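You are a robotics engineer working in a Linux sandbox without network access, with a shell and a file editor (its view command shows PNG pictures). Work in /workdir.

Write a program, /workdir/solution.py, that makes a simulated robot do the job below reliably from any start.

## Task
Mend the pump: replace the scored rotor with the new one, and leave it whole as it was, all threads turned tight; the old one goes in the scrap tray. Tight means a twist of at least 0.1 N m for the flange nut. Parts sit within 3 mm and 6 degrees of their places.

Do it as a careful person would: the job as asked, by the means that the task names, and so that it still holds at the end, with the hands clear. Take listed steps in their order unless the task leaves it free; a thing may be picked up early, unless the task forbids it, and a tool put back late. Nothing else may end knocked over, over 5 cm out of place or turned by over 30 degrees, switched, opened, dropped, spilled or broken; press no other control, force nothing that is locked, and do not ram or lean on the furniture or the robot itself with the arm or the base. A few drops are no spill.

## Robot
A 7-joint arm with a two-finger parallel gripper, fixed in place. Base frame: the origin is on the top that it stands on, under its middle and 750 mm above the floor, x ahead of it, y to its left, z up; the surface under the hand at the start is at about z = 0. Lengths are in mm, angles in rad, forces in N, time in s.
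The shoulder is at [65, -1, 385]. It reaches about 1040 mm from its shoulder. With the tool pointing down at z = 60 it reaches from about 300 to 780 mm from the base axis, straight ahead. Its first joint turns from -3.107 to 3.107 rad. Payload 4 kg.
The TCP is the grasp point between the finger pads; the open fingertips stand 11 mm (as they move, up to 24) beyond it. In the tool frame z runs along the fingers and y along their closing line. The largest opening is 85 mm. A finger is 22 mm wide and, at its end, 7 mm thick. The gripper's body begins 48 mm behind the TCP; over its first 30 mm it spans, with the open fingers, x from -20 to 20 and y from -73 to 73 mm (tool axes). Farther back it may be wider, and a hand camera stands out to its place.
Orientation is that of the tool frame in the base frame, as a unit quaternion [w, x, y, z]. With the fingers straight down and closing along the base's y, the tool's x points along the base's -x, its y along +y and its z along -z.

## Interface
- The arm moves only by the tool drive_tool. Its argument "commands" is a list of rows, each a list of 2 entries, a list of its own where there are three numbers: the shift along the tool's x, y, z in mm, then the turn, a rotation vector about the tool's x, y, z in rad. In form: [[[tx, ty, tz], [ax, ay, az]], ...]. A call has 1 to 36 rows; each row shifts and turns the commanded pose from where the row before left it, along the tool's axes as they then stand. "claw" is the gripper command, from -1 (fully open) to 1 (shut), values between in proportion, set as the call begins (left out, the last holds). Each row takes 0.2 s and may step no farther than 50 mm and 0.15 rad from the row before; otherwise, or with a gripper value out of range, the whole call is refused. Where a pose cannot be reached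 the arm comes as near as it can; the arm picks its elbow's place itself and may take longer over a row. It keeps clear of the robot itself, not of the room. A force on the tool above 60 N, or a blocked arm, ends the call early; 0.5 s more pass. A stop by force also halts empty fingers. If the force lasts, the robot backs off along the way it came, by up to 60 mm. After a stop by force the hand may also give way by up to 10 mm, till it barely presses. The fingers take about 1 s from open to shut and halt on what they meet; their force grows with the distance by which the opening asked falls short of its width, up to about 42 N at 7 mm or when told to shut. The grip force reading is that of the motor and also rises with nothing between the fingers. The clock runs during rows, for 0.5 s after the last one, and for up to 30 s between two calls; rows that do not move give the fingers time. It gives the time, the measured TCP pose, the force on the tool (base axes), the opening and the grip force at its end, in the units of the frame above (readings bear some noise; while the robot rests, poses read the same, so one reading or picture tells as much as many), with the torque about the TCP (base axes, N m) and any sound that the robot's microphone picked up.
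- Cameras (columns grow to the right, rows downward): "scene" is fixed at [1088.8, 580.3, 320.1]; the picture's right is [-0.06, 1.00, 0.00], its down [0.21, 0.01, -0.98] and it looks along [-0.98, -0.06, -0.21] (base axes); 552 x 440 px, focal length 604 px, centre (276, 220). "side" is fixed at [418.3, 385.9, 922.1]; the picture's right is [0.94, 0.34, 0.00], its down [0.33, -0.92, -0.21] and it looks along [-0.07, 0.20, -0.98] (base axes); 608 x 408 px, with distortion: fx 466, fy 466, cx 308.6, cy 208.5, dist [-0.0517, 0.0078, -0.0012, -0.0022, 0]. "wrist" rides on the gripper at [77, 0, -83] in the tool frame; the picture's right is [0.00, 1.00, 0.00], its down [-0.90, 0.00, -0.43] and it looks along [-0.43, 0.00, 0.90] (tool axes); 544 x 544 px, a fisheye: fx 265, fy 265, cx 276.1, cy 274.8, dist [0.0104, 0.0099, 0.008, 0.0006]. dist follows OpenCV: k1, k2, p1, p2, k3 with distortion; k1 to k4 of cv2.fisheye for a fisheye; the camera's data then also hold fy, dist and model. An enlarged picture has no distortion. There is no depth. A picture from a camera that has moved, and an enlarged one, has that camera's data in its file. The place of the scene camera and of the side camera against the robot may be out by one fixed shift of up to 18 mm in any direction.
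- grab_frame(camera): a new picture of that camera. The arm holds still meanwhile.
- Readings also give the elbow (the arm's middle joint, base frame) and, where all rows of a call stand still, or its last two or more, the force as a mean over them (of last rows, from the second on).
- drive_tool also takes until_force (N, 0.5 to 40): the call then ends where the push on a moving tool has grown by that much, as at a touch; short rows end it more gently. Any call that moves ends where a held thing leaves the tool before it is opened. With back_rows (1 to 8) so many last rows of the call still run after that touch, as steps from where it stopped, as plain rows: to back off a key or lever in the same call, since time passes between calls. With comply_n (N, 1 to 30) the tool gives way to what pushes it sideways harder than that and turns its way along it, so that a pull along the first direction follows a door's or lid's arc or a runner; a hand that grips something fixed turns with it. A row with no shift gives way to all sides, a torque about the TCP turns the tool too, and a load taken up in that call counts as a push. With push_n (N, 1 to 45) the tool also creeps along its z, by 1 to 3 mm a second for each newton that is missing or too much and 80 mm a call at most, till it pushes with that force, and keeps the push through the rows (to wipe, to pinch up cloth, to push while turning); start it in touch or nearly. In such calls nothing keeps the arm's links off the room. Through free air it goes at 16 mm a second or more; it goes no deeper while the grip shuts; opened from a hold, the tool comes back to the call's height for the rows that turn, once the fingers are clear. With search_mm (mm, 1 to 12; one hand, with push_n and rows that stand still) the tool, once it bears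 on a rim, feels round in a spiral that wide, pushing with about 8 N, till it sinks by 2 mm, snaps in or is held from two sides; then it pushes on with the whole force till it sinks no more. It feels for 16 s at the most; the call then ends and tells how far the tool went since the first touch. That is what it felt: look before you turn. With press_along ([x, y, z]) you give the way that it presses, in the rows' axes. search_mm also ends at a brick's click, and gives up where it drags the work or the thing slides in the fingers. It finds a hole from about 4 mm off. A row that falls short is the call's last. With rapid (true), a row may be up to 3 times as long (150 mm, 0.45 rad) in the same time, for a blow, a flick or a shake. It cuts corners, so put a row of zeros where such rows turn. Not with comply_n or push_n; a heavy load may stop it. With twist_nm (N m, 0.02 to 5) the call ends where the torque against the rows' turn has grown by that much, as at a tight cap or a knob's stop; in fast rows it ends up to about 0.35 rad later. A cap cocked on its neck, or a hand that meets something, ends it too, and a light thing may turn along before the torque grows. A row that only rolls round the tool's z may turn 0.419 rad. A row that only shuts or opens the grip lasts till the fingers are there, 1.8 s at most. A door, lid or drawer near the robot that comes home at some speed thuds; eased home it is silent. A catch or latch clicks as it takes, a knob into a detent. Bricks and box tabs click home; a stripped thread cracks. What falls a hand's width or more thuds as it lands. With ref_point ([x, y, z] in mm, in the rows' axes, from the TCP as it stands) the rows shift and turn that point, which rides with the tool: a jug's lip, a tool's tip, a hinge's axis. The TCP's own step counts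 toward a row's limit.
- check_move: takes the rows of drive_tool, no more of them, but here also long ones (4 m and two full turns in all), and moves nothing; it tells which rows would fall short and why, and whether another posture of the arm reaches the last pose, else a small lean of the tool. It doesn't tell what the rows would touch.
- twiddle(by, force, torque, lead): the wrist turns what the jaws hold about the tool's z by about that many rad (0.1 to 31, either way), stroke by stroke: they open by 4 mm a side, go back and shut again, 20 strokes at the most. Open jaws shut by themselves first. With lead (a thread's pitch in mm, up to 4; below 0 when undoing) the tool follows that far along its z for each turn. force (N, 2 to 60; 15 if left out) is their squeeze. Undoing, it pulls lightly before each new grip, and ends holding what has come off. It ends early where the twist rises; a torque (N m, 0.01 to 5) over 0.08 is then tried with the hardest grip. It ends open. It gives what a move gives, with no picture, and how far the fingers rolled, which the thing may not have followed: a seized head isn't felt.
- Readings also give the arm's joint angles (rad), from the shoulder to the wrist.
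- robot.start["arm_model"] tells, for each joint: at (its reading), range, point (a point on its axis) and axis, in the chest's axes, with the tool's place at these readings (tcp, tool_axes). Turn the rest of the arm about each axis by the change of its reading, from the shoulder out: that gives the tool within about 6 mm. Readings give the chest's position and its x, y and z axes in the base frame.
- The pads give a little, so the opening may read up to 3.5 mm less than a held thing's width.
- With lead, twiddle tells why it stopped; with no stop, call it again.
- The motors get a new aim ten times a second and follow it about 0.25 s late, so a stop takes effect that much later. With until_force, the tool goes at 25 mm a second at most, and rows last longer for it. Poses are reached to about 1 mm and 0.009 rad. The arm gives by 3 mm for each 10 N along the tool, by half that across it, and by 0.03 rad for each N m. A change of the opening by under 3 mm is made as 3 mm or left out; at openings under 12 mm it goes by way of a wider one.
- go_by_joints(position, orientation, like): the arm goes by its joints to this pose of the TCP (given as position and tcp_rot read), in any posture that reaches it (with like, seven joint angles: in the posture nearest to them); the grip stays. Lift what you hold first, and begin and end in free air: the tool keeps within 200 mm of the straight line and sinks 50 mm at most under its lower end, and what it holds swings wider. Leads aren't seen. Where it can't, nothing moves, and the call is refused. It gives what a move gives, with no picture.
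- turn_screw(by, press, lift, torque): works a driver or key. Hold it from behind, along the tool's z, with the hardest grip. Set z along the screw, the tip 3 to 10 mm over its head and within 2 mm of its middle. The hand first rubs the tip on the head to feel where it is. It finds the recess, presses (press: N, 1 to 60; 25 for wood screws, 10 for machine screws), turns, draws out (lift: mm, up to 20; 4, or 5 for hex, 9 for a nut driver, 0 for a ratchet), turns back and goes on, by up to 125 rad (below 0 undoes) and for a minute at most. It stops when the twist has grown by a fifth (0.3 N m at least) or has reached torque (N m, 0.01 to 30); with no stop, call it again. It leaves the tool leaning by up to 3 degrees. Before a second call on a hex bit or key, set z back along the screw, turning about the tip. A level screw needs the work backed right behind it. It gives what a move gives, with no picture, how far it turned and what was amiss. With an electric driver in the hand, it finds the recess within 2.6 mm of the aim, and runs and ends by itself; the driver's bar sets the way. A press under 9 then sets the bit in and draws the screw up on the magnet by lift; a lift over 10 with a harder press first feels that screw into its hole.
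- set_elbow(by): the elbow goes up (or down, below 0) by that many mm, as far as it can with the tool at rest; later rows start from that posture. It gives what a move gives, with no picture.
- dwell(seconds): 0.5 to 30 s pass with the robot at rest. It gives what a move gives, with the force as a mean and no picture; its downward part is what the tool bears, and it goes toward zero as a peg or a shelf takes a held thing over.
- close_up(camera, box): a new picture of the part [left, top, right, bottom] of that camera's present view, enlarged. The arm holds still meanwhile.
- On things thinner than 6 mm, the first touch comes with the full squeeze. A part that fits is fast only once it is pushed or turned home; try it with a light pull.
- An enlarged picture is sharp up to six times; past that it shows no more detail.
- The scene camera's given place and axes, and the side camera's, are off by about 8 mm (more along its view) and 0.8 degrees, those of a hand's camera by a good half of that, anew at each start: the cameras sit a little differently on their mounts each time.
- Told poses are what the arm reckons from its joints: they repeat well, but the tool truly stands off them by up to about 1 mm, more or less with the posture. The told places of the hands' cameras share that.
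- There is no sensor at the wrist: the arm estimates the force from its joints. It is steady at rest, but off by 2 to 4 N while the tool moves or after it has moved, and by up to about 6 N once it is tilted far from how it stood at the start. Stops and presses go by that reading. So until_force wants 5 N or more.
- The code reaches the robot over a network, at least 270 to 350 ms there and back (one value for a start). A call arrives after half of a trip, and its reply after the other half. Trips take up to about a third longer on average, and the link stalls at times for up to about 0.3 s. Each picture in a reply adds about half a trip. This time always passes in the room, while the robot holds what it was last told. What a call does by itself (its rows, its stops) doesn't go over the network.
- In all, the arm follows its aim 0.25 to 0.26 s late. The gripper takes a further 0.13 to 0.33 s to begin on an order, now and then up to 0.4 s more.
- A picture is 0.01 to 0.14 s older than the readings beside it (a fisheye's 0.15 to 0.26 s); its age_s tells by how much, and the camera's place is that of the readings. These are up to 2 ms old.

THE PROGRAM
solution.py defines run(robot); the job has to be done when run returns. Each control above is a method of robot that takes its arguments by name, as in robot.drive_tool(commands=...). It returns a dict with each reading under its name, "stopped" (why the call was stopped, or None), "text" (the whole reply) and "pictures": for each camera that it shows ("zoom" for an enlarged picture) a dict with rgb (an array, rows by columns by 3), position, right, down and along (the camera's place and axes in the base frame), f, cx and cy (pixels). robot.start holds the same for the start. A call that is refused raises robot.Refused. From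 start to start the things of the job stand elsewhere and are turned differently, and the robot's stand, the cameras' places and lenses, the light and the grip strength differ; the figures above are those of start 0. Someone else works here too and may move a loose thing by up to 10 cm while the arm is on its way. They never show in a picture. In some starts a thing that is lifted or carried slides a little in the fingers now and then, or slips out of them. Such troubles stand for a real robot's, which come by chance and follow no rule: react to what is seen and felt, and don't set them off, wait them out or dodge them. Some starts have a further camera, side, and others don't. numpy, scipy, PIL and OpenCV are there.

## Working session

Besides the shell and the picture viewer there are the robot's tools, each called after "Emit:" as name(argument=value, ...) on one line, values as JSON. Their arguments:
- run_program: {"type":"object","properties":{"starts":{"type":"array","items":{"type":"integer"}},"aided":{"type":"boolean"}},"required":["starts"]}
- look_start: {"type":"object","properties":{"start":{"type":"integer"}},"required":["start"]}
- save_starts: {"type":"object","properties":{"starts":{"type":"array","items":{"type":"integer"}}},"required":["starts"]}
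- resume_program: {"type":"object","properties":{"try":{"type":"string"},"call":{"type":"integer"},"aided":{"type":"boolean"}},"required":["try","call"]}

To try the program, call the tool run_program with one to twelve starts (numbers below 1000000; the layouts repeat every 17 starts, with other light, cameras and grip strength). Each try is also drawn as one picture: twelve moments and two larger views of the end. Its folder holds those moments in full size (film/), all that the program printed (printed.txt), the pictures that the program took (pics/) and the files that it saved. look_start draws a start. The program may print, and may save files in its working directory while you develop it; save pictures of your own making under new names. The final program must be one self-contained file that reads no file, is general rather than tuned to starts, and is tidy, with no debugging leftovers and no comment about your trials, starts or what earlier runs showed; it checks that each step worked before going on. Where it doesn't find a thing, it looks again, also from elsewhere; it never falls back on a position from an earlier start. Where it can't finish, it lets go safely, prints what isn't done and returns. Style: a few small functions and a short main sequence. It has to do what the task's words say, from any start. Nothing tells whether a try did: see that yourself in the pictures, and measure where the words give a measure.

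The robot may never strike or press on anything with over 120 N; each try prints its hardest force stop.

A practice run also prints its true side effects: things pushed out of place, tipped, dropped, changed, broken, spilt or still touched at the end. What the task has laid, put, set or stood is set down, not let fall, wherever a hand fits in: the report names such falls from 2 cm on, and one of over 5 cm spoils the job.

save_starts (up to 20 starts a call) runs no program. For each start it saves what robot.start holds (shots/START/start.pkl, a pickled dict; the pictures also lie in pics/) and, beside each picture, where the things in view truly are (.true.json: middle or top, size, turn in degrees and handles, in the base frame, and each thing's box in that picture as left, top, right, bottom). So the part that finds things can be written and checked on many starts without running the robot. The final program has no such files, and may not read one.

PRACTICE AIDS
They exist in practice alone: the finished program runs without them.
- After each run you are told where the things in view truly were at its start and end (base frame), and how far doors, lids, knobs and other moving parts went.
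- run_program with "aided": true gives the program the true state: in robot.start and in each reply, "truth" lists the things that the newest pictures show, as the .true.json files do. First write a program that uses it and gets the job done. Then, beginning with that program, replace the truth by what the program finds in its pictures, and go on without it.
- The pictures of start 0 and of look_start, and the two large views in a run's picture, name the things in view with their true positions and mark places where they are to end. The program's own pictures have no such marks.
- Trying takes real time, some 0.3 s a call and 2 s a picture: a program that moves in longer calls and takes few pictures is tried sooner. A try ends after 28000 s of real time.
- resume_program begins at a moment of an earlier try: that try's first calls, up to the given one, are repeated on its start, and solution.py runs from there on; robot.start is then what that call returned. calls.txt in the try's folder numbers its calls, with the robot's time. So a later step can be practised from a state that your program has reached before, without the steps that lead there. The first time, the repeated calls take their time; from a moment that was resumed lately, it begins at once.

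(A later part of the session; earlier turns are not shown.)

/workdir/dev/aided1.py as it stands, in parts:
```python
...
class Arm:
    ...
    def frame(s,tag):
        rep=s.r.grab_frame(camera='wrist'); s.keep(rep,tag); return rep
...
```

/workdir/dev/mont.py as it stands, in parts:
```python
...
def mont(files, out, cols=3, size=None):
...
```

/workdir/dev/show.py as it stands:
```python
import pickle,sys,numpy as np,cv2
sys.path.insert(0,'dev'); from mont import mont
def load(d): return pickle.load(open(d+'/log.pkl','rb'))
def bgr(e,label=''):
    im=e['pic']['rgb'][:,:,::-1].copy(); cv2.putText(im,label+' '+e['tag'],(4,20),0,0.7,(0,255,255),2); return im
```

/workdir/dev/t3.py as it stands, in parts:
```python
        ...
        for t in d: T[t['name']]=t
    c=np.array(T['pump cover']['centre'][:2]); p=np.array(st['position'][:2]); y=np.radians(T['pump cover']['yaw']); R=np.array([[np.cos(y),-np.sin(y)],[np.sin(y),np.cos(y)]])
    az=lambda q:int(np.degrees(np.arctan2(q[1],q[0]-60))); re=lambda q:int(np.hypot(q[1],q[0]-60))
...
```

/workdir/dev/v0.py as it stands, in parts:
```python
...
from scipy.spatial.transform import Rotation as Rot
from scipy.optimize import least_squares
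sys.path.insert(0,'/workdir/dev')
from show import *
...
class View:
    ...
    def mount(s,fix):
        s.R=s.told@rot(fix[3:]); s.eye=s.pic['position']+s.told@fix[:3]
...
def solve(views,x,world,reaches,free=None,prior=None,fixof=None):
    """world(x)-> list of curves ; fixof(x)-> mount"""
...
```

```bash
mkdir -p /workdir/src; cd /workdir; cat > src/a_geometry.py <<'E'
"""Mend the pump: swap the scored rotor for the new one, guided by the hand camera.

Lengths are in mm and poses are 4 x 4 matrices in the base frame. A part's origin is the middle
of its foot and its z axis points up. Parts are found by fitting their edges to pictures.
"""
import cv2
import numpy as np
from numpy.lib.stride_tricks import sliding_window_view
from numpy.linalg import inv, norm
from scipy.spatial.transform import Rotation

UP = np.array([0.0, 0.0, 1.0])


# ---------------------------------------------------------------- geometry

def pose(place=(0, 0, 0), turn=(0, 0, 0)):
    """The pose with this origin and this rotation vector."""
    matrix = np.eye(4)
    matrix[:3, :3], matrix[:3, 3] = cv2.Rodrigues(np.array(turn, float))[0], place
    return matrix


def shift(x=0.0, y=0.0, z=0.0):
    return pose((x, y, z))


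def spin(angle):
    return pose(turn=(0, 0, angle))


def tip(angle):
    return pose(turn=(0, angle, 0))


def apply(matrix, points):
    return np.asarray(points) @ matrix[:3, :3].T + matrix[:3, 3]


def turn_of(matrix):
    return Rotation.from_matrix(matrix[:3, :3]).as_rotvec()


def wrap(angle, folds=1):
    """The smallest angle that looks the same on a thing with so many like sides."""
    return ((angle * folds + np.pi) % (2 * np.pi) - np.pi) / folds


def yaw_of(matrix):
    """The direction in which the x axis points, taken from the y axis so that a lean is ignored."""
    return np.arctan2(-matrix[0, 1], matrix[1, 1])


def tilt_of(matrix):
    return np.arccos(np.clip(matrix[2, 2], -1, 1))


def apart(a, b):
    """The level distance between two poses."""
    return norm(a[:2, 3] - b[:2, 3])


def unit(vectors):
    return vectors / norm(vectors, axis=-1, keepdims=True)


# ---------------------------------------------------------------- shapes

def circle(radius, x=0.0, y=0.0, corners=48):
    angles = np.linspace(0, 2 * np.pi, corners, endpoint=False)
    return np.c_[x + radius * np.cos(angles), y + radius * np.sin(angles)]


def hull(*outlines):
    return cv2.convexHull(np.vstack(outlines).astype(np.float32))[:, 0].astype(float)


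def slab(x, y, radius):
    """A rectangle with these half sides and round corners."""
    return hull(*(circle(radius, i * (x - radius), j * (y - radius), 16)
                  for i in (-1, 1) for j in (-1, 1)))


def inset(outline, by):
    sides = unit(np.roll(outline, -1, 0) - outline)
    before = np.roll(sides, 1, 0)
    mitre = (sides + before) / (1 + (sides * before).sum(1))[:, None]
    return outline + by * mitre[:, ::-1] * [-1, 1]


def trace(outline, z, spacing):
    """Evenly spaced points on a level outline, each followed by the line's direction."""
    sides = np.roll(outline, -1, 0) - outline
    ends = np.cumsum(norm(sides, axis=1))
    along = np.arange(spacing / 2, ends[-1], spacing)
    side = np.searchsorted(ends, along)
    ways = unit(sides)[side]
    points = (outline + sides)[side] - ways * (ends[side] - along)[:, None]
    return np.c_[points, np.full(len(side), z), ways, np.zeros(len(side))]


class Shape:
    """Prisms (outline, foot, top, chamfer) and lines (outline, z), with so many like sides."""

    def __init__(self, folds, prisms, lines=()):
        self.folds, self.prisms = folds, prisms
        self.radius = max(norm(prism[0], axis=1).max() for prism in prisms)
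        self.height = max(prism[2] for prism in prisms)
        self.size = np.hypot(self.radius, self.height / 2)
        self.spacing = self.radius ** 0.6 / 5
        lines = list(lines)
        for outline, foot, top, chamfer in prisms:
            lines += [(outline, foot), (outline, top - chamfer)]
            lines += [(inset(outline, chamfer), top)] if chamfer else []
        self.rims = np.vstack([trace(outline, z, self.spacing) for outline, z in lines])
        self.corner = np.array([-self.radius, -self.radius, 0]) - 1
        self.solid = np.zeros([int(4 * self.radius) + 5] * 2 + [int(2 * self.height) + 5], bool)
        for outline, foot, top, chamfer in prisms:
            face = np.zeros(self.solid.shape[:2], np.uint8)
            cells = 2 * (inset(outline, 0.6) - self.corner[:2])
            cv2.fillPoly(face, [np.round(cells[:, ::-1]).astype(np.int32)], 1)
            self.solid[face > 0, int(2 * foot) + 3:int(2 * top) + 2] = True

    def contains(self, points):
        cells = np.clip(2 * (points - self.corner) + 0.5, 0, np.array(self.solid.shape) - 1)
        return self.solid[tuple(np.moveaxis(cells.astype(int), -1, 0))]

    def edges(self, eye):
        """The points, with their directions, on the edges that are seen from this place."""
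        found = [self.rims]
        for outline, foot, top, chamfer in self.prisms:
            sides = unit(np.roll(outline, -1, 0) - outline)
            faces = (sides[:, ::-1] * [1, -1] * (eye[:2] - outline)).sum(1) > 0
            sharp = (sides * np.roll(sides, 1, 0)).sum(1) < 0.7
            corners = outline[(faces != np.roll(faces, 1)) | (faces & sharp)]
            levels = np.arange(foot + self.spacing / 2, top - chamfer, self.spacing)
            found += [[*corner, z, *UP] for corner in corners for z in levels]
        edges = np.vstack(found)
        steps = np.geomspace(1, 2 * self.size, 24)[:, None, None]
        edges = edges[~self.contains(edges[:, :3] + steps * unit(eye - edges[:, :3])).any(0)]
        return edges[:, :3], edges[:, 3:]

E
cat > src/c_vision.py <<'E'
# ---------------------------------------------------------------- pictures

def finger_reach(opening):
    """How far the fingertips stand beyond the TCP."""
    return 24.6 - 13.6 * (opening / 85) ** 2.6


def edge_field(rgb):
    """Colour gradients as complex numbers, squared so that either side may be the brighter."""
    soft = cv2.GaussianBlur(np.sqrt(rgb.astype(np.float32) + 8), (0, 0), 0.9)
    slope = cv2.Sobel(soft, -1, 1, 0) + 1j * cv2.Sobel(soft, -1, 0, 1)
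    return ((slope / 8) ** 2).sum(2).astype(np.complex64)


def sample(image, pixels):
    return cv2.remap(image, pixels.astype(np.float32), None, cv2.INTER_LINEAR)


class View:
    """A picture of the hand camera, with the tool's pose and the error of the camera's mount."""

    def __init__(self, picture, tool, opening, mount):
        self.picture, self.rgb, self.tool, self.opening = picture, picture['rgb'], tool, opening
        self.told = pose(picture['position'])
        self.told[:3, :3] = np.transpose([picture[axis] for axis in ('right', 'down', 'along')])
        self.field = edge_field(self.rgb)[..., None].view(np.float32)
        self.remount(mount)

    def remount(self, mount):
        seat = self.tool @ shift(*CAMERA)
        camera = seat @ pose(mount[:3], mount[3:]) @ inv(seat) @ self.told
        self.eye, self.to_camera = camera[:3, 3], inv(camera)

    def project(self, points):
        lens, local = self.picture, apply(self.to_camera, points)
        off_axis = norm(local[..., :2], axis=-1, keepdims=True) + 1e-9
        angle = np.arctan2(off_axis, local[..., 2:])
        if lens.get('model') == 'fisheye':
            radius = angle * np.polyval([*lens['dist'][::-1], 1], angle ** 2)
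        else:
            radius = np.tan(np.minimum(angle, 1.5))
        return local[..., :2] / off_axis * radius * lens['f'] + [lens['cx'], lens['cy']]

    def shows(self, points):
        """Which points lie inside the picture and not behind the hand."""
        pixels = self.project(points)
        shown = ((pixels > 3) & (pixels < np.array(self.rgb.shape[1::-1]) - 4)).all(-1)
        eye, rays = apply(inv(self.tool), self.eye), (points - self.eye) @ self.tool[:3, :3]
        for x in (12, 4, -4, -12):
            part_way = (x - eye[0]) / np.minimum(rays[..., 0], -1e-6)
            side = abs(eye[1] + part_way * rays[..., 1]) - self.opening / 2
            back = finger_reach(self.opening) + 1 - (eye[2] + part_way * rays[..., 2])
            finger = (back > 0) & (side > -0.7) & (side < 10 + 0.6 * back)
            shown &= ~((part_way < 1) & (finger | (back > 68)))
        return shown

    def scale(self, point):
        """Pixels for each mm at this point."""
        return self.picture['f'] / norm(point - self.eye)

    def plan(self, points, step):
        """The colours at a grid of points with this step."""
        blur = max(0.4 * step * self.scale(points.mean((0, 1))), 0.1)
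        return sample(cv2.GaussianBlur(self.rgb, (0, 0), blur), self.project(points))

    def outline(self, shape, where):
        """The shape's edges that this picture shows, as points and directions in its own frame."""
        points, ways = shape.edges(apply(inv(where), self.eye))
        shown = self.shows(apply(where, points))
        return points[shown], ways[shown]

    def match(self, shape, where, reach):
        """Pairs the shape's edge points with the picture's edges that lie within reach of them."""
        points, ways = self.outline(shape, where)
        if len(points) < 10:
            return np.zeros((0, 3)), np.zeros((0, 2)), np.zeros((0, 2)), 10
        pixels = self.project(apply(where, points))
        across = unit(self.project(apply(where, points + 0.01 * ways)) - pixels)[:, ::-1] * [1, -1]
        scale = self.scale(where[:3, 3])
        span = max(reach * scale, 1.2)
        offsets = np.arange(-np.ceil(span), np.ceil(span) + 0.1, 0.5)
        field = sample(self.field, pixels[:, None] + offsets[:, None] * across[:, None]) @ [1, 1j]
        power = (field * (across @ [1, -1j])[:, None] ** 2).real
        left, mid, right = (np.sqrt(power.clip(0))[:, i:len(offsets) - 2 + i] for i in range(3))
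        peaks = (mid > left) & (mid >= right) & (mid > 0.07) & (power > 0.8 * abs(field))[:, 1:-1]
        merit = peaks * np.minimum(mid, 0.4) * np.exp(-2 * (offsets[1:-1] / span) ** 2)
        best = np.arange(len(points)), merit.argmax(1)
        bend = np.minimum(left[best] - 2 * mid[best] + right[best], -1e-6)
        offset = offsets[best[1] + 1] + (left[best] - right[best]) / bend / 4
        found = (merit[best] > 0) & (abs(offset) < span)
        targets = pixels + offset[:, None] * across
        return points[found], targets[found], across[found] / scale, len(points)


def grid(middle, half, step):
    """A level square of points round the middle; rows run along y and columns along x."""
    line = step * np.arange(-half, half + 1)
    return np.dstack([*np.meshgrid(line, line), np.zeros((len(line),) * 2)]) + middle


def search(views, shape, guesses, span):
    """Slides each guessed pose over a level square and gives the best matches, best first."""
    step = shape.spacing * 0.6
    slide, margin = int(span / step) + 1, int(1.4 * shape.size / step)
    middle = np.mean([apply(guess, UP * shape.height / 2) for guess in guesses], 0)
    fields, ranked = {}, []
    for guess in guesses:
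        score = np.zeros((2 * slide + 1,) * 2)
        for view in views:
            points, ways = view.outline(shape, guess)
            if len(points) < 10:
                continue
            ends = apply(guess, [points, points + 0.01 * ways])
            level = 3 * round(np.median(ends[0, :, 2]) / 3)
            if (view, level) not in fields:
                field = edge_field(view.plan(grid([*middle[:2], level], slide + margin, step), step))
                field = sliding_window_view(field / (abs(field) + 0.03), score.shape)
                fields[view, level] = field
            rays = ends - view.eye
            spots = (view.eye + rays * (level - view.eye[2]) / rays[..., 2:] - middle)[..., :2]
            cells = np.clip(np.round(spots[0] / step).astype(int) + margin, 0, 2 * margin)
            weights = -(unit(spots[1] - spots[0]) @ [1, -1j]).astype(np.complex64) ** 2
            windows = fields[view, level][cells[:, 1], cells[:, 0]]
            score += np.tensordot(weights, windows, 1).real / len(points)
        row, column = np.unravel_index(score.argmax(), score.shape)
        ranked.append((score.max(), shift((column - slide) * step, (row - slide) * step) @ guess))
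    return [guess for _, guess in sorted(ranked, key=lambda entry: -entry[0])]


def fit(views, shape, where, play, reach, remount=False):
    """Refines a pose, within the play of its three shifts and three turns.

    Gives the pose, the share of the edges that the pictures confirm, and the camera's mount
    error, which is fitted too if asked for.
    """
    play = np.r_[play, MOUNT_PLAY] if remount else np.array(play)
    change = np.zeros(len(play))

    def moved(by):
        for view in views if remount else ():
            view.remount(by[6:])
        return where @ pose(by[:3], by[3:6])

    def misses(by):
        now = moved(by)
        return np.concatenate([((view.project(apply(now, points)) - targets) * across).sum(1)
                               for view, (points, targets, across, _) in zip(views, matches)])

    for radius in np.geomspace(reach, 0.35, 10):
        matches = [view.match(shape, moved(change), radius) for view in views]
        miss = misses(change)
        slopes = np.array([(misses(change + 1e-4 * axis) - miss) / 1e-4 for axis in np.eye(len(play))])
        weighted = slopes * 1500 * len(views) / (len(miss) + 1) / (1 + (2.5 * miss / radius) ** 2)
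        change -= np.linalg.solve(weighted @ slopes.T + np.diag(play ** -2.0),
                                  weighted @ miss + change / play ** 2)
    share = sum(len(match[0]) for match in matches) / sum(match[3] for match in matches)
    return moved(change), share, change[6:]

E
cat > src/b_parts.py <<'E'
CAMERA = (77, 0, -83)
MOUNT_PLAY = (4, 4, 4, 0.008, 0.008, 0.008)
E
cat > dev/core.py <<'E'
import sys,pickle
sys.path.insert(0,'/workdir/dev')
from show import *
for f in ('a_geometry','b_parts','c_vision'): exec(compile(open(f'/workdir/src/{f}.py').read(),f,'exec'))
np.set_printoptions(suppress=True,linewidth=200,precision=2)
def toolof(e):
    T=np.eye(4); T[:3,:3]=e['R']; T[:3,3]=e['p']; return T
def view(e,mount=np.zeros(6)): return View(e['pic'],toolof(e),e['w'],mount)
def true_pump(L):
    t=[t for e in L for t in e['truth'] if t['name']=='pump cover'][0]; y=np.radians(t['yaw']); R=spin(y)[:3,:3]
    return pose(R@(np.round(R.T@(np.array(t['centre'])*[1,1,0])/10)*10),(0,0,y))
def draw(v,items,k=2):
    im=cv2.resize(v.rgb[:,:,::-1],None,fx=k,fy=k,interpolation=cv2.INTER_CUBIC)
    for sh,T in items:
        P,_=v.outline(sh,T); Q=v.match(sh,T,0.35)[0]
        for S,c in((P,(255,0,255)),(Q,(0,255,0))):
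            if len(S):
                for u in v.project(apply(T,S)): cv2.circle(im,tuple(np.round(((u+0.5)*k-0.5)*16).astype(int)),10*k,c,-1,cv2.LINE_AA,4)
    return im
E
cat > dev/t4.py <<'E'
from core import *
import time
def moved(prisms,x,z): return [(o+[x,0],a+z,b+z,c) for o,a,b,c in prisms]
loz=hull(circle(40,corners=96),circle(13,-50),circle(13,50))
nut=[(circle(8.5),0,1.6,0),(circle(7.5,corners=6),1.6,11,0.45)]
hexa=lambda af: circle(af/3**.5,corners=6)[:,::-1]*[-1,1]
nut=[(circle(8.5),0,1.6,0),(hexa(13),1.6,11,0.45)]
PUMP=Shape(2,[(slab(84,48,1),0,5,0.7),(loz,5,45,1),(circle(16),45,61,1),(circle(7),61,79,0)]+moved(nut,50,45)+moved(nut,-50,45),[(circle(11.9),61)])
M={}
for s in [1,3,5,8,10,13,14,15]:
    L=load(f'runs/011_start{s}'); T=true_pump(L)
    vs=[view(e) for e in L if e['tag']=='pump']+[view(e) for e in L if e['tag']=='nut_on'][:2]+[view(L[1])]
    t=time.time()
    W,sh,m=fit(vs,PUMP,T,[20,20,1e-3,1e-5,1e-5,.2],6,True)
    W,sh,m=fit(vs,PUMP,W,[20,20,1e-3,1e-5,1e-5,.2],6,True)
    D=inv(T)@W; M[s]=(m,W)
    print(s,m[:3],np.degrees(m[3:]),D[:3,3],np.degrees(yaw_of(D)).round(2),round(sh,2),round(time.time()-t,1))
    print('    ',*[ (inv(W)@fit([v],PUMP,W,[20,20,1e-3,1e-5,1e-5,.2],1)[0])[:2,3] for v in vs])
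    if s==14: mont([draw(vs[i],[(PUMP,W)]) for i in(4,5)],'dev/a.png',2,900)
pickle.dump(M,open('dev/mounts.pkl','wb'))
E
python3 dev/t4.py
```

```text
1 [-1.28 -3.65 -4.72] [-0.45  0.59 -0.12] [-0.73  0.52 -0.  ] 0.41 0.73 0.8
     [-0.15 -0.02] [0.03 0.05] [-0.07 -0.06] [0.16 0.05] [0.02 0.02] [-0.    0.27] [ 0.05 -0.26] [ 0.3  -0.08]
3 [ 0.02 -2.   -2.3 ] [-0.19  0.16 -0.1 ] [ 0.78 -0.06 -0.  ] 0.33 0.72 0.8
     [-0.02 -0.03] [ 0.08 -0.11] [-0.23  0.12] [-0.01 -0.06] [-0.04  0.02] [0.14 0.29] [ 0.12 -0.17] [ 0.37 -0.1 ]
5 [-3.15 -1.78  6.81] [-0.08  0.49 -0.69] [0.97 0.88 0.  ] 0.87 0.36 0.8
     [-0.19 -0.2 ] [-0.01 -0.14] [ 0.31 -0.09] [0.15 0.1 ] [0.32 0.09] [-0.19 -0.29] [0.04 0.23] [ 0.24 -0.4 ]
8 [-1.58  0.96 -0.93] [ 0.08  0.28 -0.93] [-0.66  1.31  0.  ] 0.21 0.72 0.8
     [-0.02  0.06] [0.17 0.15] [-0.25 -0.05] [ 0.03 -0.05] [ 0.05 -0.05] [-0.02  0.17] [ 0.26 -0.04]
10 [-0.34  1.14  2.94] [-0.05  0.01  0.08] [-0.75  0.21  0.  ] 0.1 0.72 0.8
     [-0.03 -0.03] [0.05 0.09] [ 0.   -0.09] [0.   0.07] [ 0.04 -0.02] [-0.11  0.26] [-0.18 -0.33] [ 0.23 -0.01]
13 [-2.39 -2.75 -0.67] [-0.32 -0.26  0.17] [ 0.33  0.87 -0.  ] 0.02 0.52 0.7
     [-0.02  0.01] [0.38 0.39] [0.04 0.41] [ 0.61 -0.48] [-0.13 -0.49] [-0.03  0.49] [-0.37  0.22] [ 0.56 -0.07]
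14 [-0.18 -2.45  2.16] [-0.41 -0.21 -0.73] [-0.55 -0.26  0.  ] 0.4 0.74 0.8
     [-0.05  0.09] [0.07 0.06] [-0.03 -0.02] [-0.1 -0. ] [ 0.05 -0.07] [-0.08  0.55] [ 0.04 -0.47] [ 0.22 -0.12]
15 [ 2.24  1.74 -4.39] [ 0.22  0.1  -0.41] [ 1.29 -0.49 -0.  ] 0.52 0.43 0.8
     [ 0.01 -0.02] [-0.25  0.13] [ 0.09 -0.2 ] [0.07 0.28] [-0.4  -0.04] [ 0.16 -0.24] [0.66 0.38] [0.21 0.01]
```

View /workdir/dev/a.png

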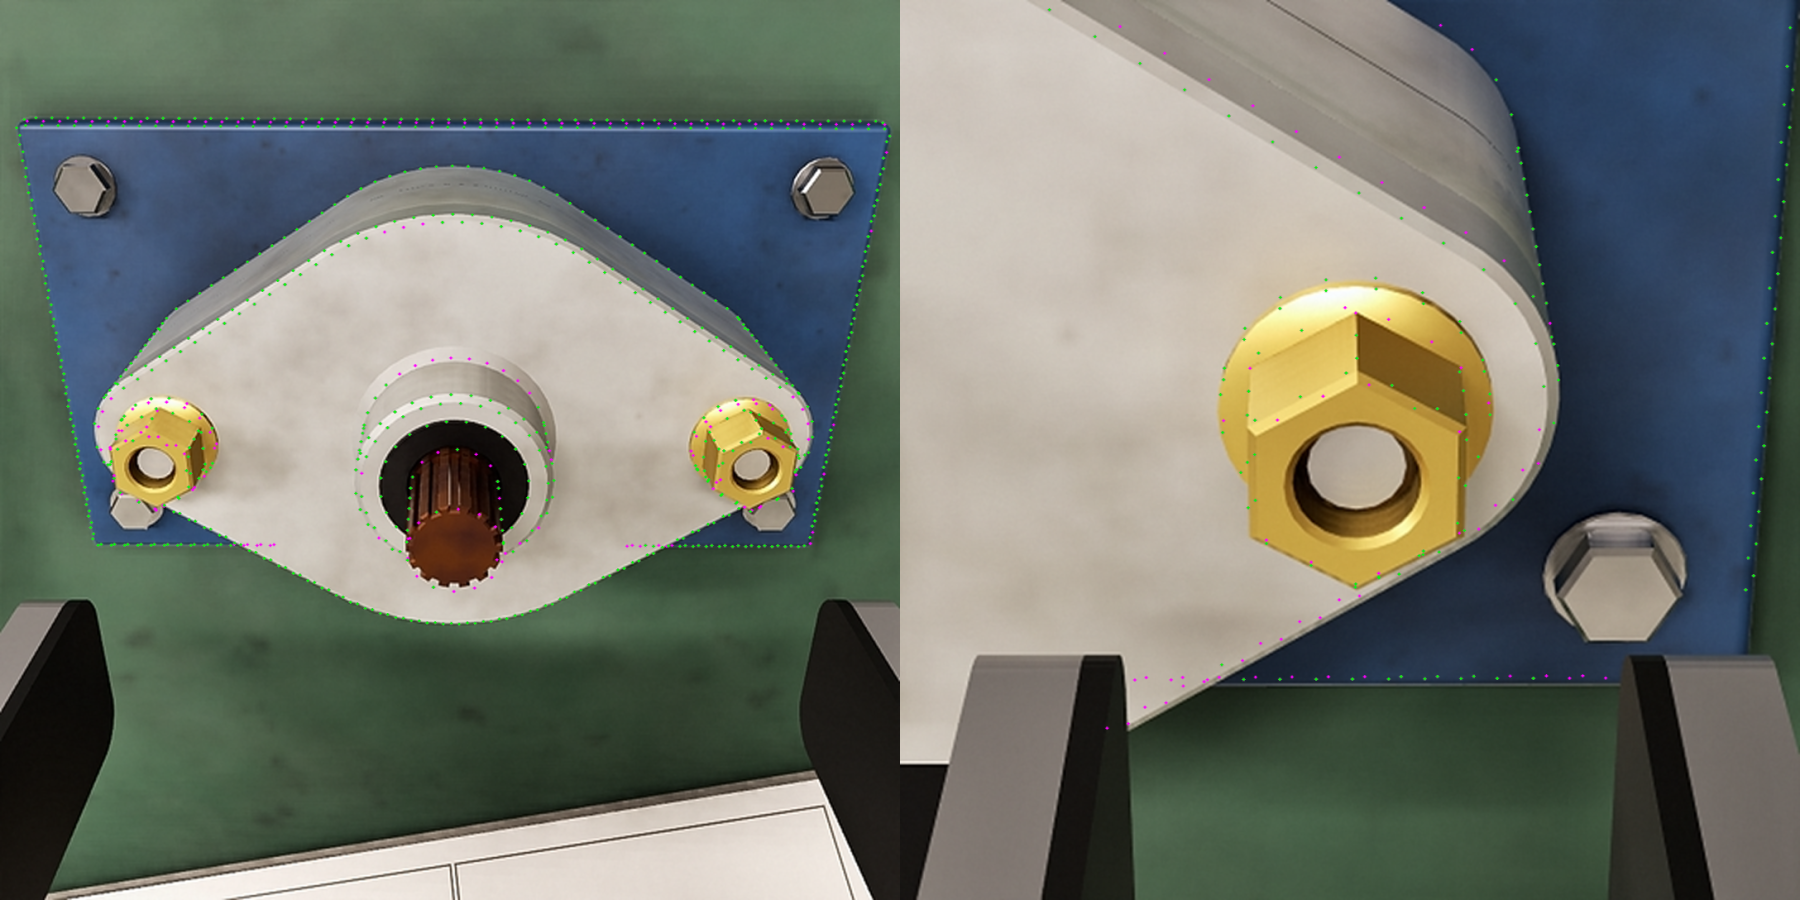

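```bash
cd /workdir; python3 - <<'E'
s=open('src/c_vision.py').read()
s=s[:s.index('def fit(')]+'''def fit(views, shape, where, play, reach):
    """Refines a pose within the play of its three shifts and turns; gives the share confirmed too."""
    play, change = np.array(play, float), np.zeros(6)

    def misses(by):
        now = where @ pose(by[:3], by[3:])
        return np.concatenate([((view.project(apply(now, points)) - targets) * across).sum(1)
                               for view, (points, targets, across, _) in zip(views, matches)])

    for radius in np.geomspace(reach, 0.35, 10):
        matches = [view.match(shape, where @ pose(change[:3], change[3:]), radius) for view in views]
        miss = misses(change)
        slopes = np.array([(misses(change + 1e-4 * axis) - miss) / 1e-4 for axis in np.eye(6)])
        weighted = slopes * 3000 / (len(miss) + 1) / (1 + (2.5 * miss / radius) ** 2)
        change -= np.linalg.solve(weighted @ slopes.T + np.diag(play ** -2),
                                  weighted @ miss + change / play ** 2)
    share = sum(len(match[0]) for match in matches) / sum(match[3] for match in matches)
    return where @ pose(change[:3], change[3:]), share


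def solve_mount(views, sightings):
    """The error of the camera's mount that makes these sightings of the shut pump agree."""
    points = PUMP.rims[::8, :3]
    seen = [view.project(apply(where, points)) for view, where in zip(views, sightings)]

    def misses(x):
        where = pose((x[6], x[7], 0), (0, 0, x[8]))
        for view in views:
            view.remount(x[:6])
        errors = [(view.project(apply(where, points)) - pixels) / view.scale(where[:3, 3])
                  for view, pixels in zip(views, seen)]
        return np.r_[np.ravel(errors) / np.sqrt(len(points)), 0.1 * x[:6] / MOUNT_PLAY]

    start = np.r_[np.zeros(6), sightings[0][:2, 3], yaw_of(sightings[0])]
    x = least_squares(misses, start, x_scale='jac').x
    return x[:6], pose((x[6], x[7], 0), (0, 0, x[8])), norm(misses(x)) / np.sqrt(len(views))

'''
open('src/c_vision.py','w').write(s)
s=open('src/a_geometry.py').read().replace("from scipy.spatial","from scipy.optimize import least_squares\nfrom scipy.spatial").replace("np.geomspace(1, 2 * self.size, 24)","1 + 1.6 * self.size * np.linspace(0, 1, 30)[:, None, None] ** 1.6").replace("** 1.6[:, None, None]","** 1.6")
open('src/a_geometry.py','w').write(s)
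E
cat > dev/t4.py <<'E'
from core import *
import time
def moved(prisms,x,z): return [(o+[x,0],a+z,b+z,c) for o,a,b,c in prisms]
loz=hull(circle(40,corners=96),circle(13,-50),circle(13,50))
hexa=lambda af: circle(af/3**.5,corners=6)[:,::-1]*[-1,1]
nut=[(circle(8.5),0,1.2,0),(hexa(13),2,11,0.45)]
import core
PUMP=core.PUMP=Shape(2,[(slab(84,48,1),0,5,0.7),(loz,5,45,0.8),(circle(16),46.5,61,0.9),(circle(7),61,79,0)]+moved(nut,50,45)+moved(nut,-50,45),[(circle(11.9),61)])
M={}
for s in [1,3,5,8,10,13,14,15]:
    L=load(f'runs/011_start{s}'); T=true_pump(L)
    vs=[view(e) for e in L if e['tag']=='pump']+[view(e) for e in L if e['tag']=='nut_on'][:2]+[view(L[1])]
    t=time.time(); S=[]
    for v in vs:
        G=search([v],PUMP,[T@spin(a)@shift(z=z) for a in(-.02,0,.02) for z in(-8,-4,0,4,8)],14)
        S.append(max((fit([v],PUMP,g,[5,5,5,.01,.01,.05],2.5) for g in G[:3]),key=lambda r:r[1]))
    m,W,err=solve_mount(vs,[x[0] for x in S])
    D=inv(T)@W; M[s]=(m,W)
    print(s,m[:3],np.degrees(m[3:]),D[:3,3],np.degrees(yaw_of(D)).round(2),'err',round(err,2),np.array([x[1] for x in S]),round(time.time()-t,1))
    print('    ',*[ (inv(W)@fit([v],PUMP,W,[20,20,1e-3,1e-5,1e-5,.2],1)[0])[:2,3] for v in vs])
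pickle.dump(M,open('dev/mounts.pkl','wb'))
E
python3 dev/t4.py
```

```text
1 [-0.73 -3.42 -4.82] [-0.46  0.47  0.13] [-0.72  0.57  0.  ] 0.16 err 0.39 [0.74 0.74 0.77 0.74 0.8  0.91 0.86 0.73] 1.5
     [-0.08 -0.03] [-0.02 -0.04] [-0.09  0.04] [0.31 0.05] [ 0.09 -0.12] [ 0.07 -0.09] [ 0.1  -0.27] [ 0.39 -0.25]
3 [ 0.38 -2.06 -2.38] [-0.18  0.08 -0.14] [0.8  0.01 0.  ] 0.44 err 0.43 [0.76 0.74 0.78 0.76 0.8  0.94 0.9  0.72] 1.8
     [ 0.   -0.09] [-0.   -0.15] [-0.29  0.17] [ 0.03 -0.12] [-0.04 -0.12] [0.17 0.19] [ 0.11 -0.38] [0.47 0.07]
5 [-0.23 -2.16 13.11] [-0.27 -0.36 -0.13] [1.12 1.66 0.  ] 0.27 err 0.65 [0.78 0.71 0.76 0.53 0.62 0.94 0.9  0.73] 1.8
     [ 0.06 -0.42] [0.25 0.2 ] [-0.05  0.16] [ 0.51 -0.04] [ 0.11 -0.48] [-0.01 -0.14] [ 0.66 -0.21] [ 0.46 -0.01]
8 [-1.16  1.58 -1.  ] [ 0.17  0.17 -0.67] [-0.68  1.35  0.  ] 0.03 err 0.37 [0.75 0.74 0.77 0.73 0.8  0.93 0.76] 1.3
     [0.1  0.13] [0.05 0.05] [-0.18 -0.05] [ 0.08 -0.12] [ 0.05 -0.11] [-0.01 -0.16] [ 0.71 -0.14]
10 [0.24 1.   3.02] [-0.05 -0.15  0.03] [-0.8   0.27  0.  ] 0.12 err 0.47 [0.75 0.73 0.75 0.74 0.81 0.92 0.89 0.73] 1.6
     [0.1  0.03] [-0.03 -0.1 ] [-0.03  0.04] [0.17 0.06] [ 0.16 -0.18] [0.03 0.13] [-0.07 -0.58] [0.45 0.33]
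13 [-4.74 -3.72 -0.55] [-0.43  0.15 -0.07] [0.21 0.92 0.  ] 0.2 err 0.4 [0.76 0.71 0.76 0.73 0.8  0.86 0.87 0.72] 1.8
     [-0.17 -0.37] [0.09 0.01] [-0.17 -0.06] [-0.04 -0.  ] [ 0.06 -0.27] [0.2  0.23] [ 0.04 -0.18] [ 0.31 -0.24]
14 [ 0.49 -2.37  2.12] [-0.45 -0.37 -0.47] [-0.55 -0.11  0.  ] 0.21 err 0.53 [0.78 0.75 0.78 0.76 0.81 0.94 0.91 0.76] 1.7
     [ 0.   -0.04] [-0.01 -0.06] [-0.14  0.08] [ 0.09 -0.06] [ 0.17 -0.39] [0.04 0.09] [ 0.18 -0.53] [ 0.18 -0.36]
15 [ 5.81  2.77 -7.23] [ 0.16 -0.2  -0.39] [ 0.82 -1.25  0.  ] 0.25 err 0.47 [0.76 0.74 0.74 0.75 0.79 0.88 0.89 0.73] 1.6
     [ 0.04 -0.18] [-0.12 -0.33] [0.1  0.34] [0.22 0.09] [ 0.09 -0.15] [-0.03  0.17] [ 0.2  -0.16] [ 0.38 -0.24]
```

```bash
cd /workdir; python3 - <<'E'
s=open('dev/t4.py').read()
s=s.replace("    D=inv(T)@W;","    S=[fit([v],PUMP,W,[5,5,5,.005,.005,.05],1.5) for v in vs]; m,W,err=solve_mount(vs,[x[0] for x in S])\n    D=inv(T)@W;")
open('dev/t4.py','w').write(s)
E
sed -i 's/MOUNT_PLAY = (4, 4, 4,/MOUNT_PLAY = (4, 3, 7,/' src/b_parts.py; python3 dev/t4.py
cat > dev/t5.py <<'E'
from core import *
M=pickle.load(open('dev/mounts.pkl','rb'))
L=load('runs/011_start14'); m,W=M[14]; ims=[]
def rect(e,T,z,half=32,k=12):
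    v=view(e,m); G=apply(T,grid([0,0,z],half*k,1/k)); im=cv2.remap(v.rgb[:,:,::-1].copy(),v.project(G).astype(np.float32),None,cv2.INTER_CUBIC)
    for i in range(-30,31,10):
        cv2.line(im,((half+i)*k,0),((half+i)*k,2*half*k),(0,255,255),1); cv2.line(im,(0,(half+i)*k),(2*half*k,(half+i)*k),(0,255,255),1)
    return im[::-1].copy()
ims=[rect(L[23],W,36,36,11),rect(L[18],W,35,36,11)]
mont(ims,'dev/a.png',2)
E
python3 dev/t5.py
```

```text
1 [-0.98 -3.55 -4.92] [-0.47  0.53  0.04] [-0.76  0.53  0.  ] 0.22 err 0.28 [0.74 0.75 0.77 0.74 0.8  0.88 0.85 0.73] 1.5
     [-0.11 -0.01] [ 0.06 -0.  ] [-0.04 -0.02] [0.26 0.06] [ 0.09 -0.01] [0.08 0.14] [ 0.11 -0.18] [ 0.35 -0.22]
3 [ 0.29 -1.94 -2.34] [-0.21  0.1  -0.03] [ 0.77 -0.03  0.  ] 0.32 err 0.28 [0.75 0.74 0.78 0.76 0.8  0.91 0.89 0.71] 1.4
     [-0.03 -0.04] [ 0.1  -0.15] [-0.23  0.17] [ 0.02 -0.1 ] [-0.04 -0.05] [0.17 0.15] [ 0.1  -0.19] [ 0.34 -0.13]
5 [-0.58 -1.88 13.53] [-0.22 -0.35 -0.05] [1.24 1.63 0.  ] 0.25 err 0.37 [0.79 0.77 0.77 0.75 0.79 0.92 0.86 0.74] 1.4
     [-0.04 -0.19] [0.06 0.03] [-0.2  -0.03] [ 0.13 -0.02] [-0.05 -0.26] [-0.15 -0.09] [ 0.44 -0.04] [0.37 0.09]
8 [-1.22  1.56 -1.01] [ 0.16  0.18 -0.68] [-0.71  1.34  0.  ] 0.03 err 0.35 [0.75 0.71 0.77 0.73 0.8  0.93 0.76] 1.4
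     [0.1  0.14] [0.11 0.06] [-0.15 -0.06] [ 0.09 -0.12] [ 0.06 -0.08] [ 0.   -0.13] [ 0.69 -0.14]
10 [0.   1.06 2.98] [-0.07 -0.09  0.12] [-0.78  0.27  0.  ] 0.01 err 0.32 [0.75 0.74 0.75 0.74 0.8  0.91 0.89 0.73] 1.7
     [ 0.05 -0.03] [ 0.01 -0.06] [-0.04 -0.04] [0.1  0.06] [ 0.15 -0.13] [0.02 0.11] [-0.09 -0.38] [0.29 0.06]
13 [-4.51 -3.47 -0.52] [-0.43  0.08  0.07] [0.2  0.86 0.  ] 0.07 err 0.32 [0.73 0.71 0.76 0.72 0.8  0.91 0.87 0.72] 1.6
     [-0.21 -0.22] [ 0.13 -0.03] [-0.1  0. ] [-0.02 -0.  ] [ 0.01 -0.22] [0.15 0.12] [-0.01 -0.07] [ 0.29 -0.17]
14 [ 0.39 -2.07  2.24] [-0.4  -0.37 -0.43] [-0.6  -0.21  0.  ] 0.18 err 0.33 [0.77 0.77 0.77 0.75 0.81 0.93 0.88 0.75] 1.5
     [0.03 0.16] [ 0.03 -0.05] [-0.    0.09] [ 0.03 -0.04] [ 0.12 -0.21] [-0.01  0.16] [ 0.11 -0.33] [ 0.33 -0.2 ]
15 [ 5.86  2.75 -7.27] [ 0.15 -0.21 -0.36] [ 0.82 -1.25  0.  ] 0.23 err 0.43 [0.75 0.74 0.74 0.75 0.79 0.87 0.89 0.72] 1.6
     [ 0.03 -0.17] [-0.12 -0.34] [0.09 0.35] [0.24 0.11] [ 0.12 -0.14] [-0.01  0.15] [ 0.23 -0.12] [ 0.35 -0.27]
```

View /workdir/dev/a.png

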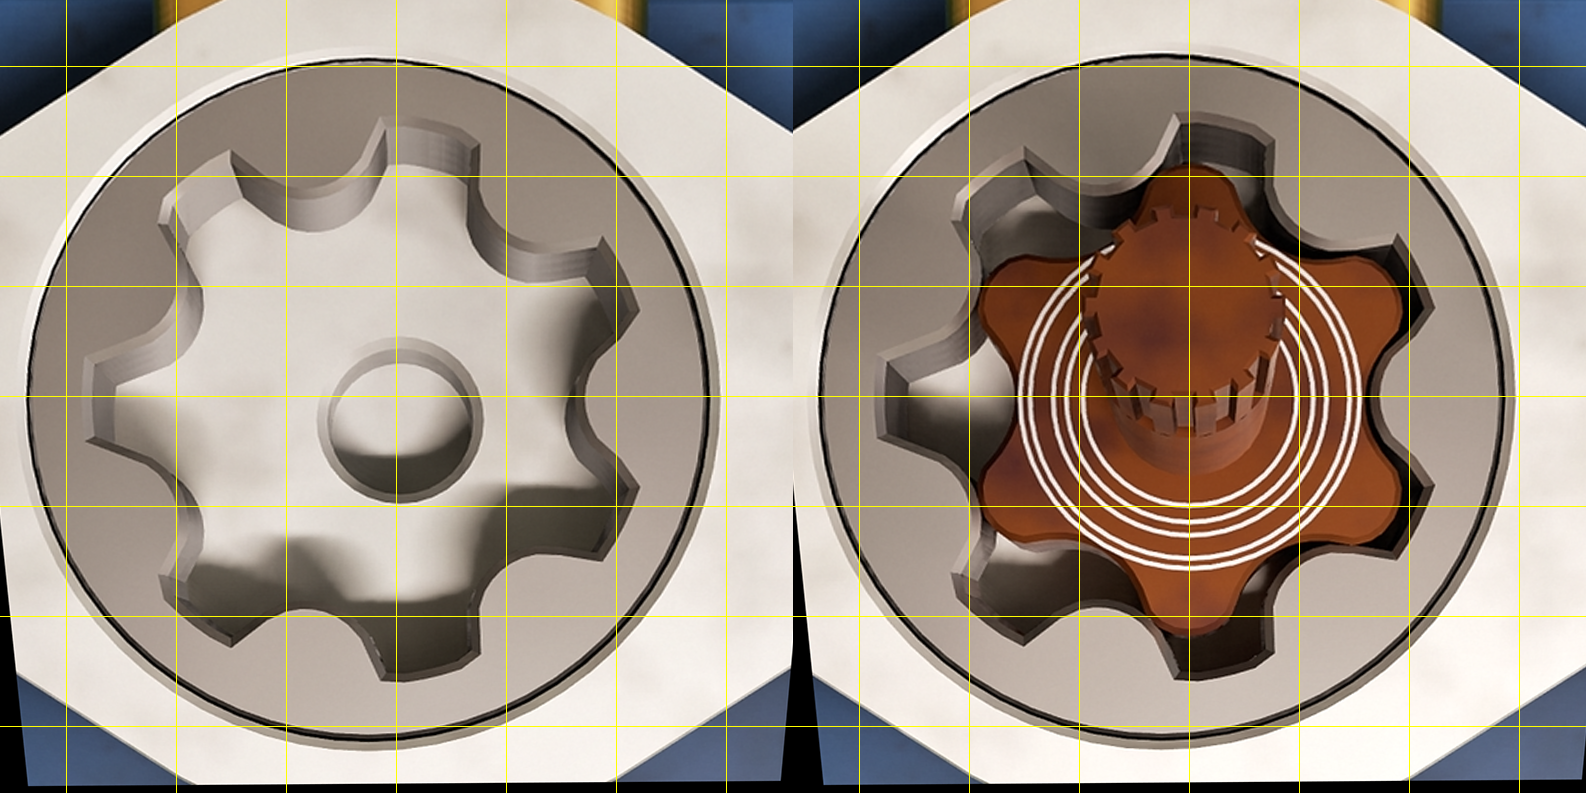

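```bash
cd /workdir; cat > dev/t6.py <<'E'
from core import *
M=pickle.load(open('dev/mounts.pkl','rb'))
LL={s:load(f'runs/011_start{s}') for s in (1,3,10,13,14,15)}
hexa=lambda af: circle(af/3**.5,corners=6)[:,::-1]*[-1,1]
def lobes(Rc,e,rho):
    t=np.linspace(0,2*np.pi,96,endpoint=False); z=Rc*np.exp(1j*t)+e*np.exp(7j*t); d=Rc*np.exp(1j*t)+7*e*np.exp(7j*t); z=z-rho*d/abs(d); return np.c_[z.real,z.imag]
def teeth(Rc,rho,root):
    t=np.linspace(0,2*np.pi,210,endpoint=False); a=wrap(t,7); q=rho**2-(Rc*np.sin(a))**2
    r=np.where(q>0,np.minimum(root,Rc*np.cos(a)-np.sqrt(abs(q))),root); return r[:,None]*np.c_[np.cos(t),np.sin(t)]
def truth(e,name,near):
    t=min([t for t in e['truth'] if t['name']==name],key=lambda t:norm(np.array(t['centre'][:2])-near[:2])); return pose((*t['centre'][:2],t['foot_top_z'][0]),(0,0,np.radians(t['yaw'])))
B=dict(
 rotor=(lambda d:Shape(6,[(circle(6.4),0,8,0),(lobes(d['Rc'],d['e'],d['rho']),d['z0'],d['z1'],d['c']),(circle(d['r']),d['z1'],d['top'],0)],[(circle(d['r']),d['sp'])]),dict(Rc=26,e=2.5,rho=7.1,z0=8,z1=22,c=.6,r=7,top=66,sp=54)),
 ring=(lambda d:Shape(7,[(circle(d['R']),0,1,0)],[(teeth(d['Rc'],d['rho'],d['root']),1-d['c']),(teeth(d['Rc'],d['rho']-d['c'],d['root']+d['c']),1)]),dict(R=30.6,Rc=26,rho=7.1,root=25.4,c=.7)),
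 nut=(lambda d:Shape(6,[(circle(d['R']),0,d['t'],0),(hexa(d['af']),d['h'],11,d['c'])],[(circle(d['b1']),11),(circle(d['b2']),11-d['bd'])]),dict(R=8.5,t=1.2,af=13,h=2,c=.45,b1=4.7,b2=4,bd=.7)),
 cover=(lambda d:Shape(2,[(hull(circle(d['R'],corners=96),circle(d['r'],-50),circle(d['r'],50)),0,9,d['c']),(circle(d['b']),d['f'],d['top'],d['bc'])],[(circle(d['s']),d['top']),(circle(d['s2']),d['top']),(circle(d['h'],50),9),(circle(d['h'],-50),9)]),dict(R=40,r=13,c=.8,b=16,f=10.5,top=25,bc=.9,s=11.9,s2=7.3,h=4.5)),
)
def data(name):
    for s,L in LL.items():
        m,W=M[s]
        if name=='rotor':
            es=[e for e in L if e['tag']=='rotor']; yield [view(e,m) for e in es],truth(es[0],'new rotor',es[0]['p'])@spin(np.pi/2)
        if name=='ring':
            es=[e for e in L if e['tag']=='ring_empty']; yield [view(e,m) for e in es],W@shift(-2.5,0,35)
        for tag,nm in(('nut','flange nut'),('cover','pump cover')):
            if name==tag:
                for e in [e for e in L if e['tag']==tag]: yield [view(e,m)],truth(e,nm,e['p'])
ims=[]
for name in sys.argv[1:]:
    build,d=B[name]; sh=build(d); D=[]
    play=[3,3,.01,1e-4,1e-4,.1]
    for vs,T in data(name):
        G=search(vs,sh,[T@spin(a) for a in(-.05,0,.05)],5); D.append([vs,fit(vs,sh,G[0],play,1.5)[0]])
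    def score(d):
        sh=build(d); tot=[]
        for vs,T in D:
            for v in vs:
                P,Q,N,n=v.match(sh,T,.4); r=((v.project(apply(T,P))-Q)*N).sum(1); tot.append(np.exp(-(r/.15)**2).sum()/n)
        return np.mean(tot)
    for it in range(4):
        for k in d:
            c=d[k]+np.array([-4,-2,-1,0,1,2,4])*[.2,.1,.1,.05][it]*(3 if k in('sp','z0','top','f') else 1); c=c[c>0]
            d[k]=round(float(c[np.argmax([score({**d,k:x}) for x in c])]),2)
        sh=build(d); sc=[]
        for x in D: x[1],q=fit(x[0],sh,x[1],play,.6); sc.append(q)
    print(name,d,round(score(d),2),np.array(sc))
    ims.append(draw(D[-1][0][-1],[(sh,D[-1][1])]))
mont(ims,'dev/a.png',2,800)
E
time python3 dev/t6.py rotor ring nut cover
```

```text
rotor {'Rc': 26.15, 'e': 2.7, 'rho': 7.35, 'z0': 8.75, 'z1': 22.1, 'c': 0.55, 'r': 7.05, 'top': 64.95, 'sp': 51.9} 0.4 [0.71 0.75 0.74 0.65 0.75 0.74]
ring {'R': 30.7, 'Rc': 26.1, 'rho': 7.1, 'root': 25.25, 'c': 0.8} 0.61 [0.87 0.89 0.88 0.87 0.9  0.85]
nut {'R': 8.65, 't': 1.4, 'af': 12.9, 'h': 2.5, 'c': 0.5, 'b1': 4.35, 'b2': 3.8, 'bd': 0.5} 0.73 [0.88 0.88 0.9  0.9 ]
cover {'R': 39.9, 'r': 13.0, 'c': 0.8, 'b': 16.0, 'f': 10.95, 'top': 24.4, 'bc': 0.15, 's': 11.9, 's2': 7.3, 'h': 4.8} 0.42 [0.9  0.86 0.45]
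real	0m11.870s
user	0m13.045s
sys	0m0.276s
```

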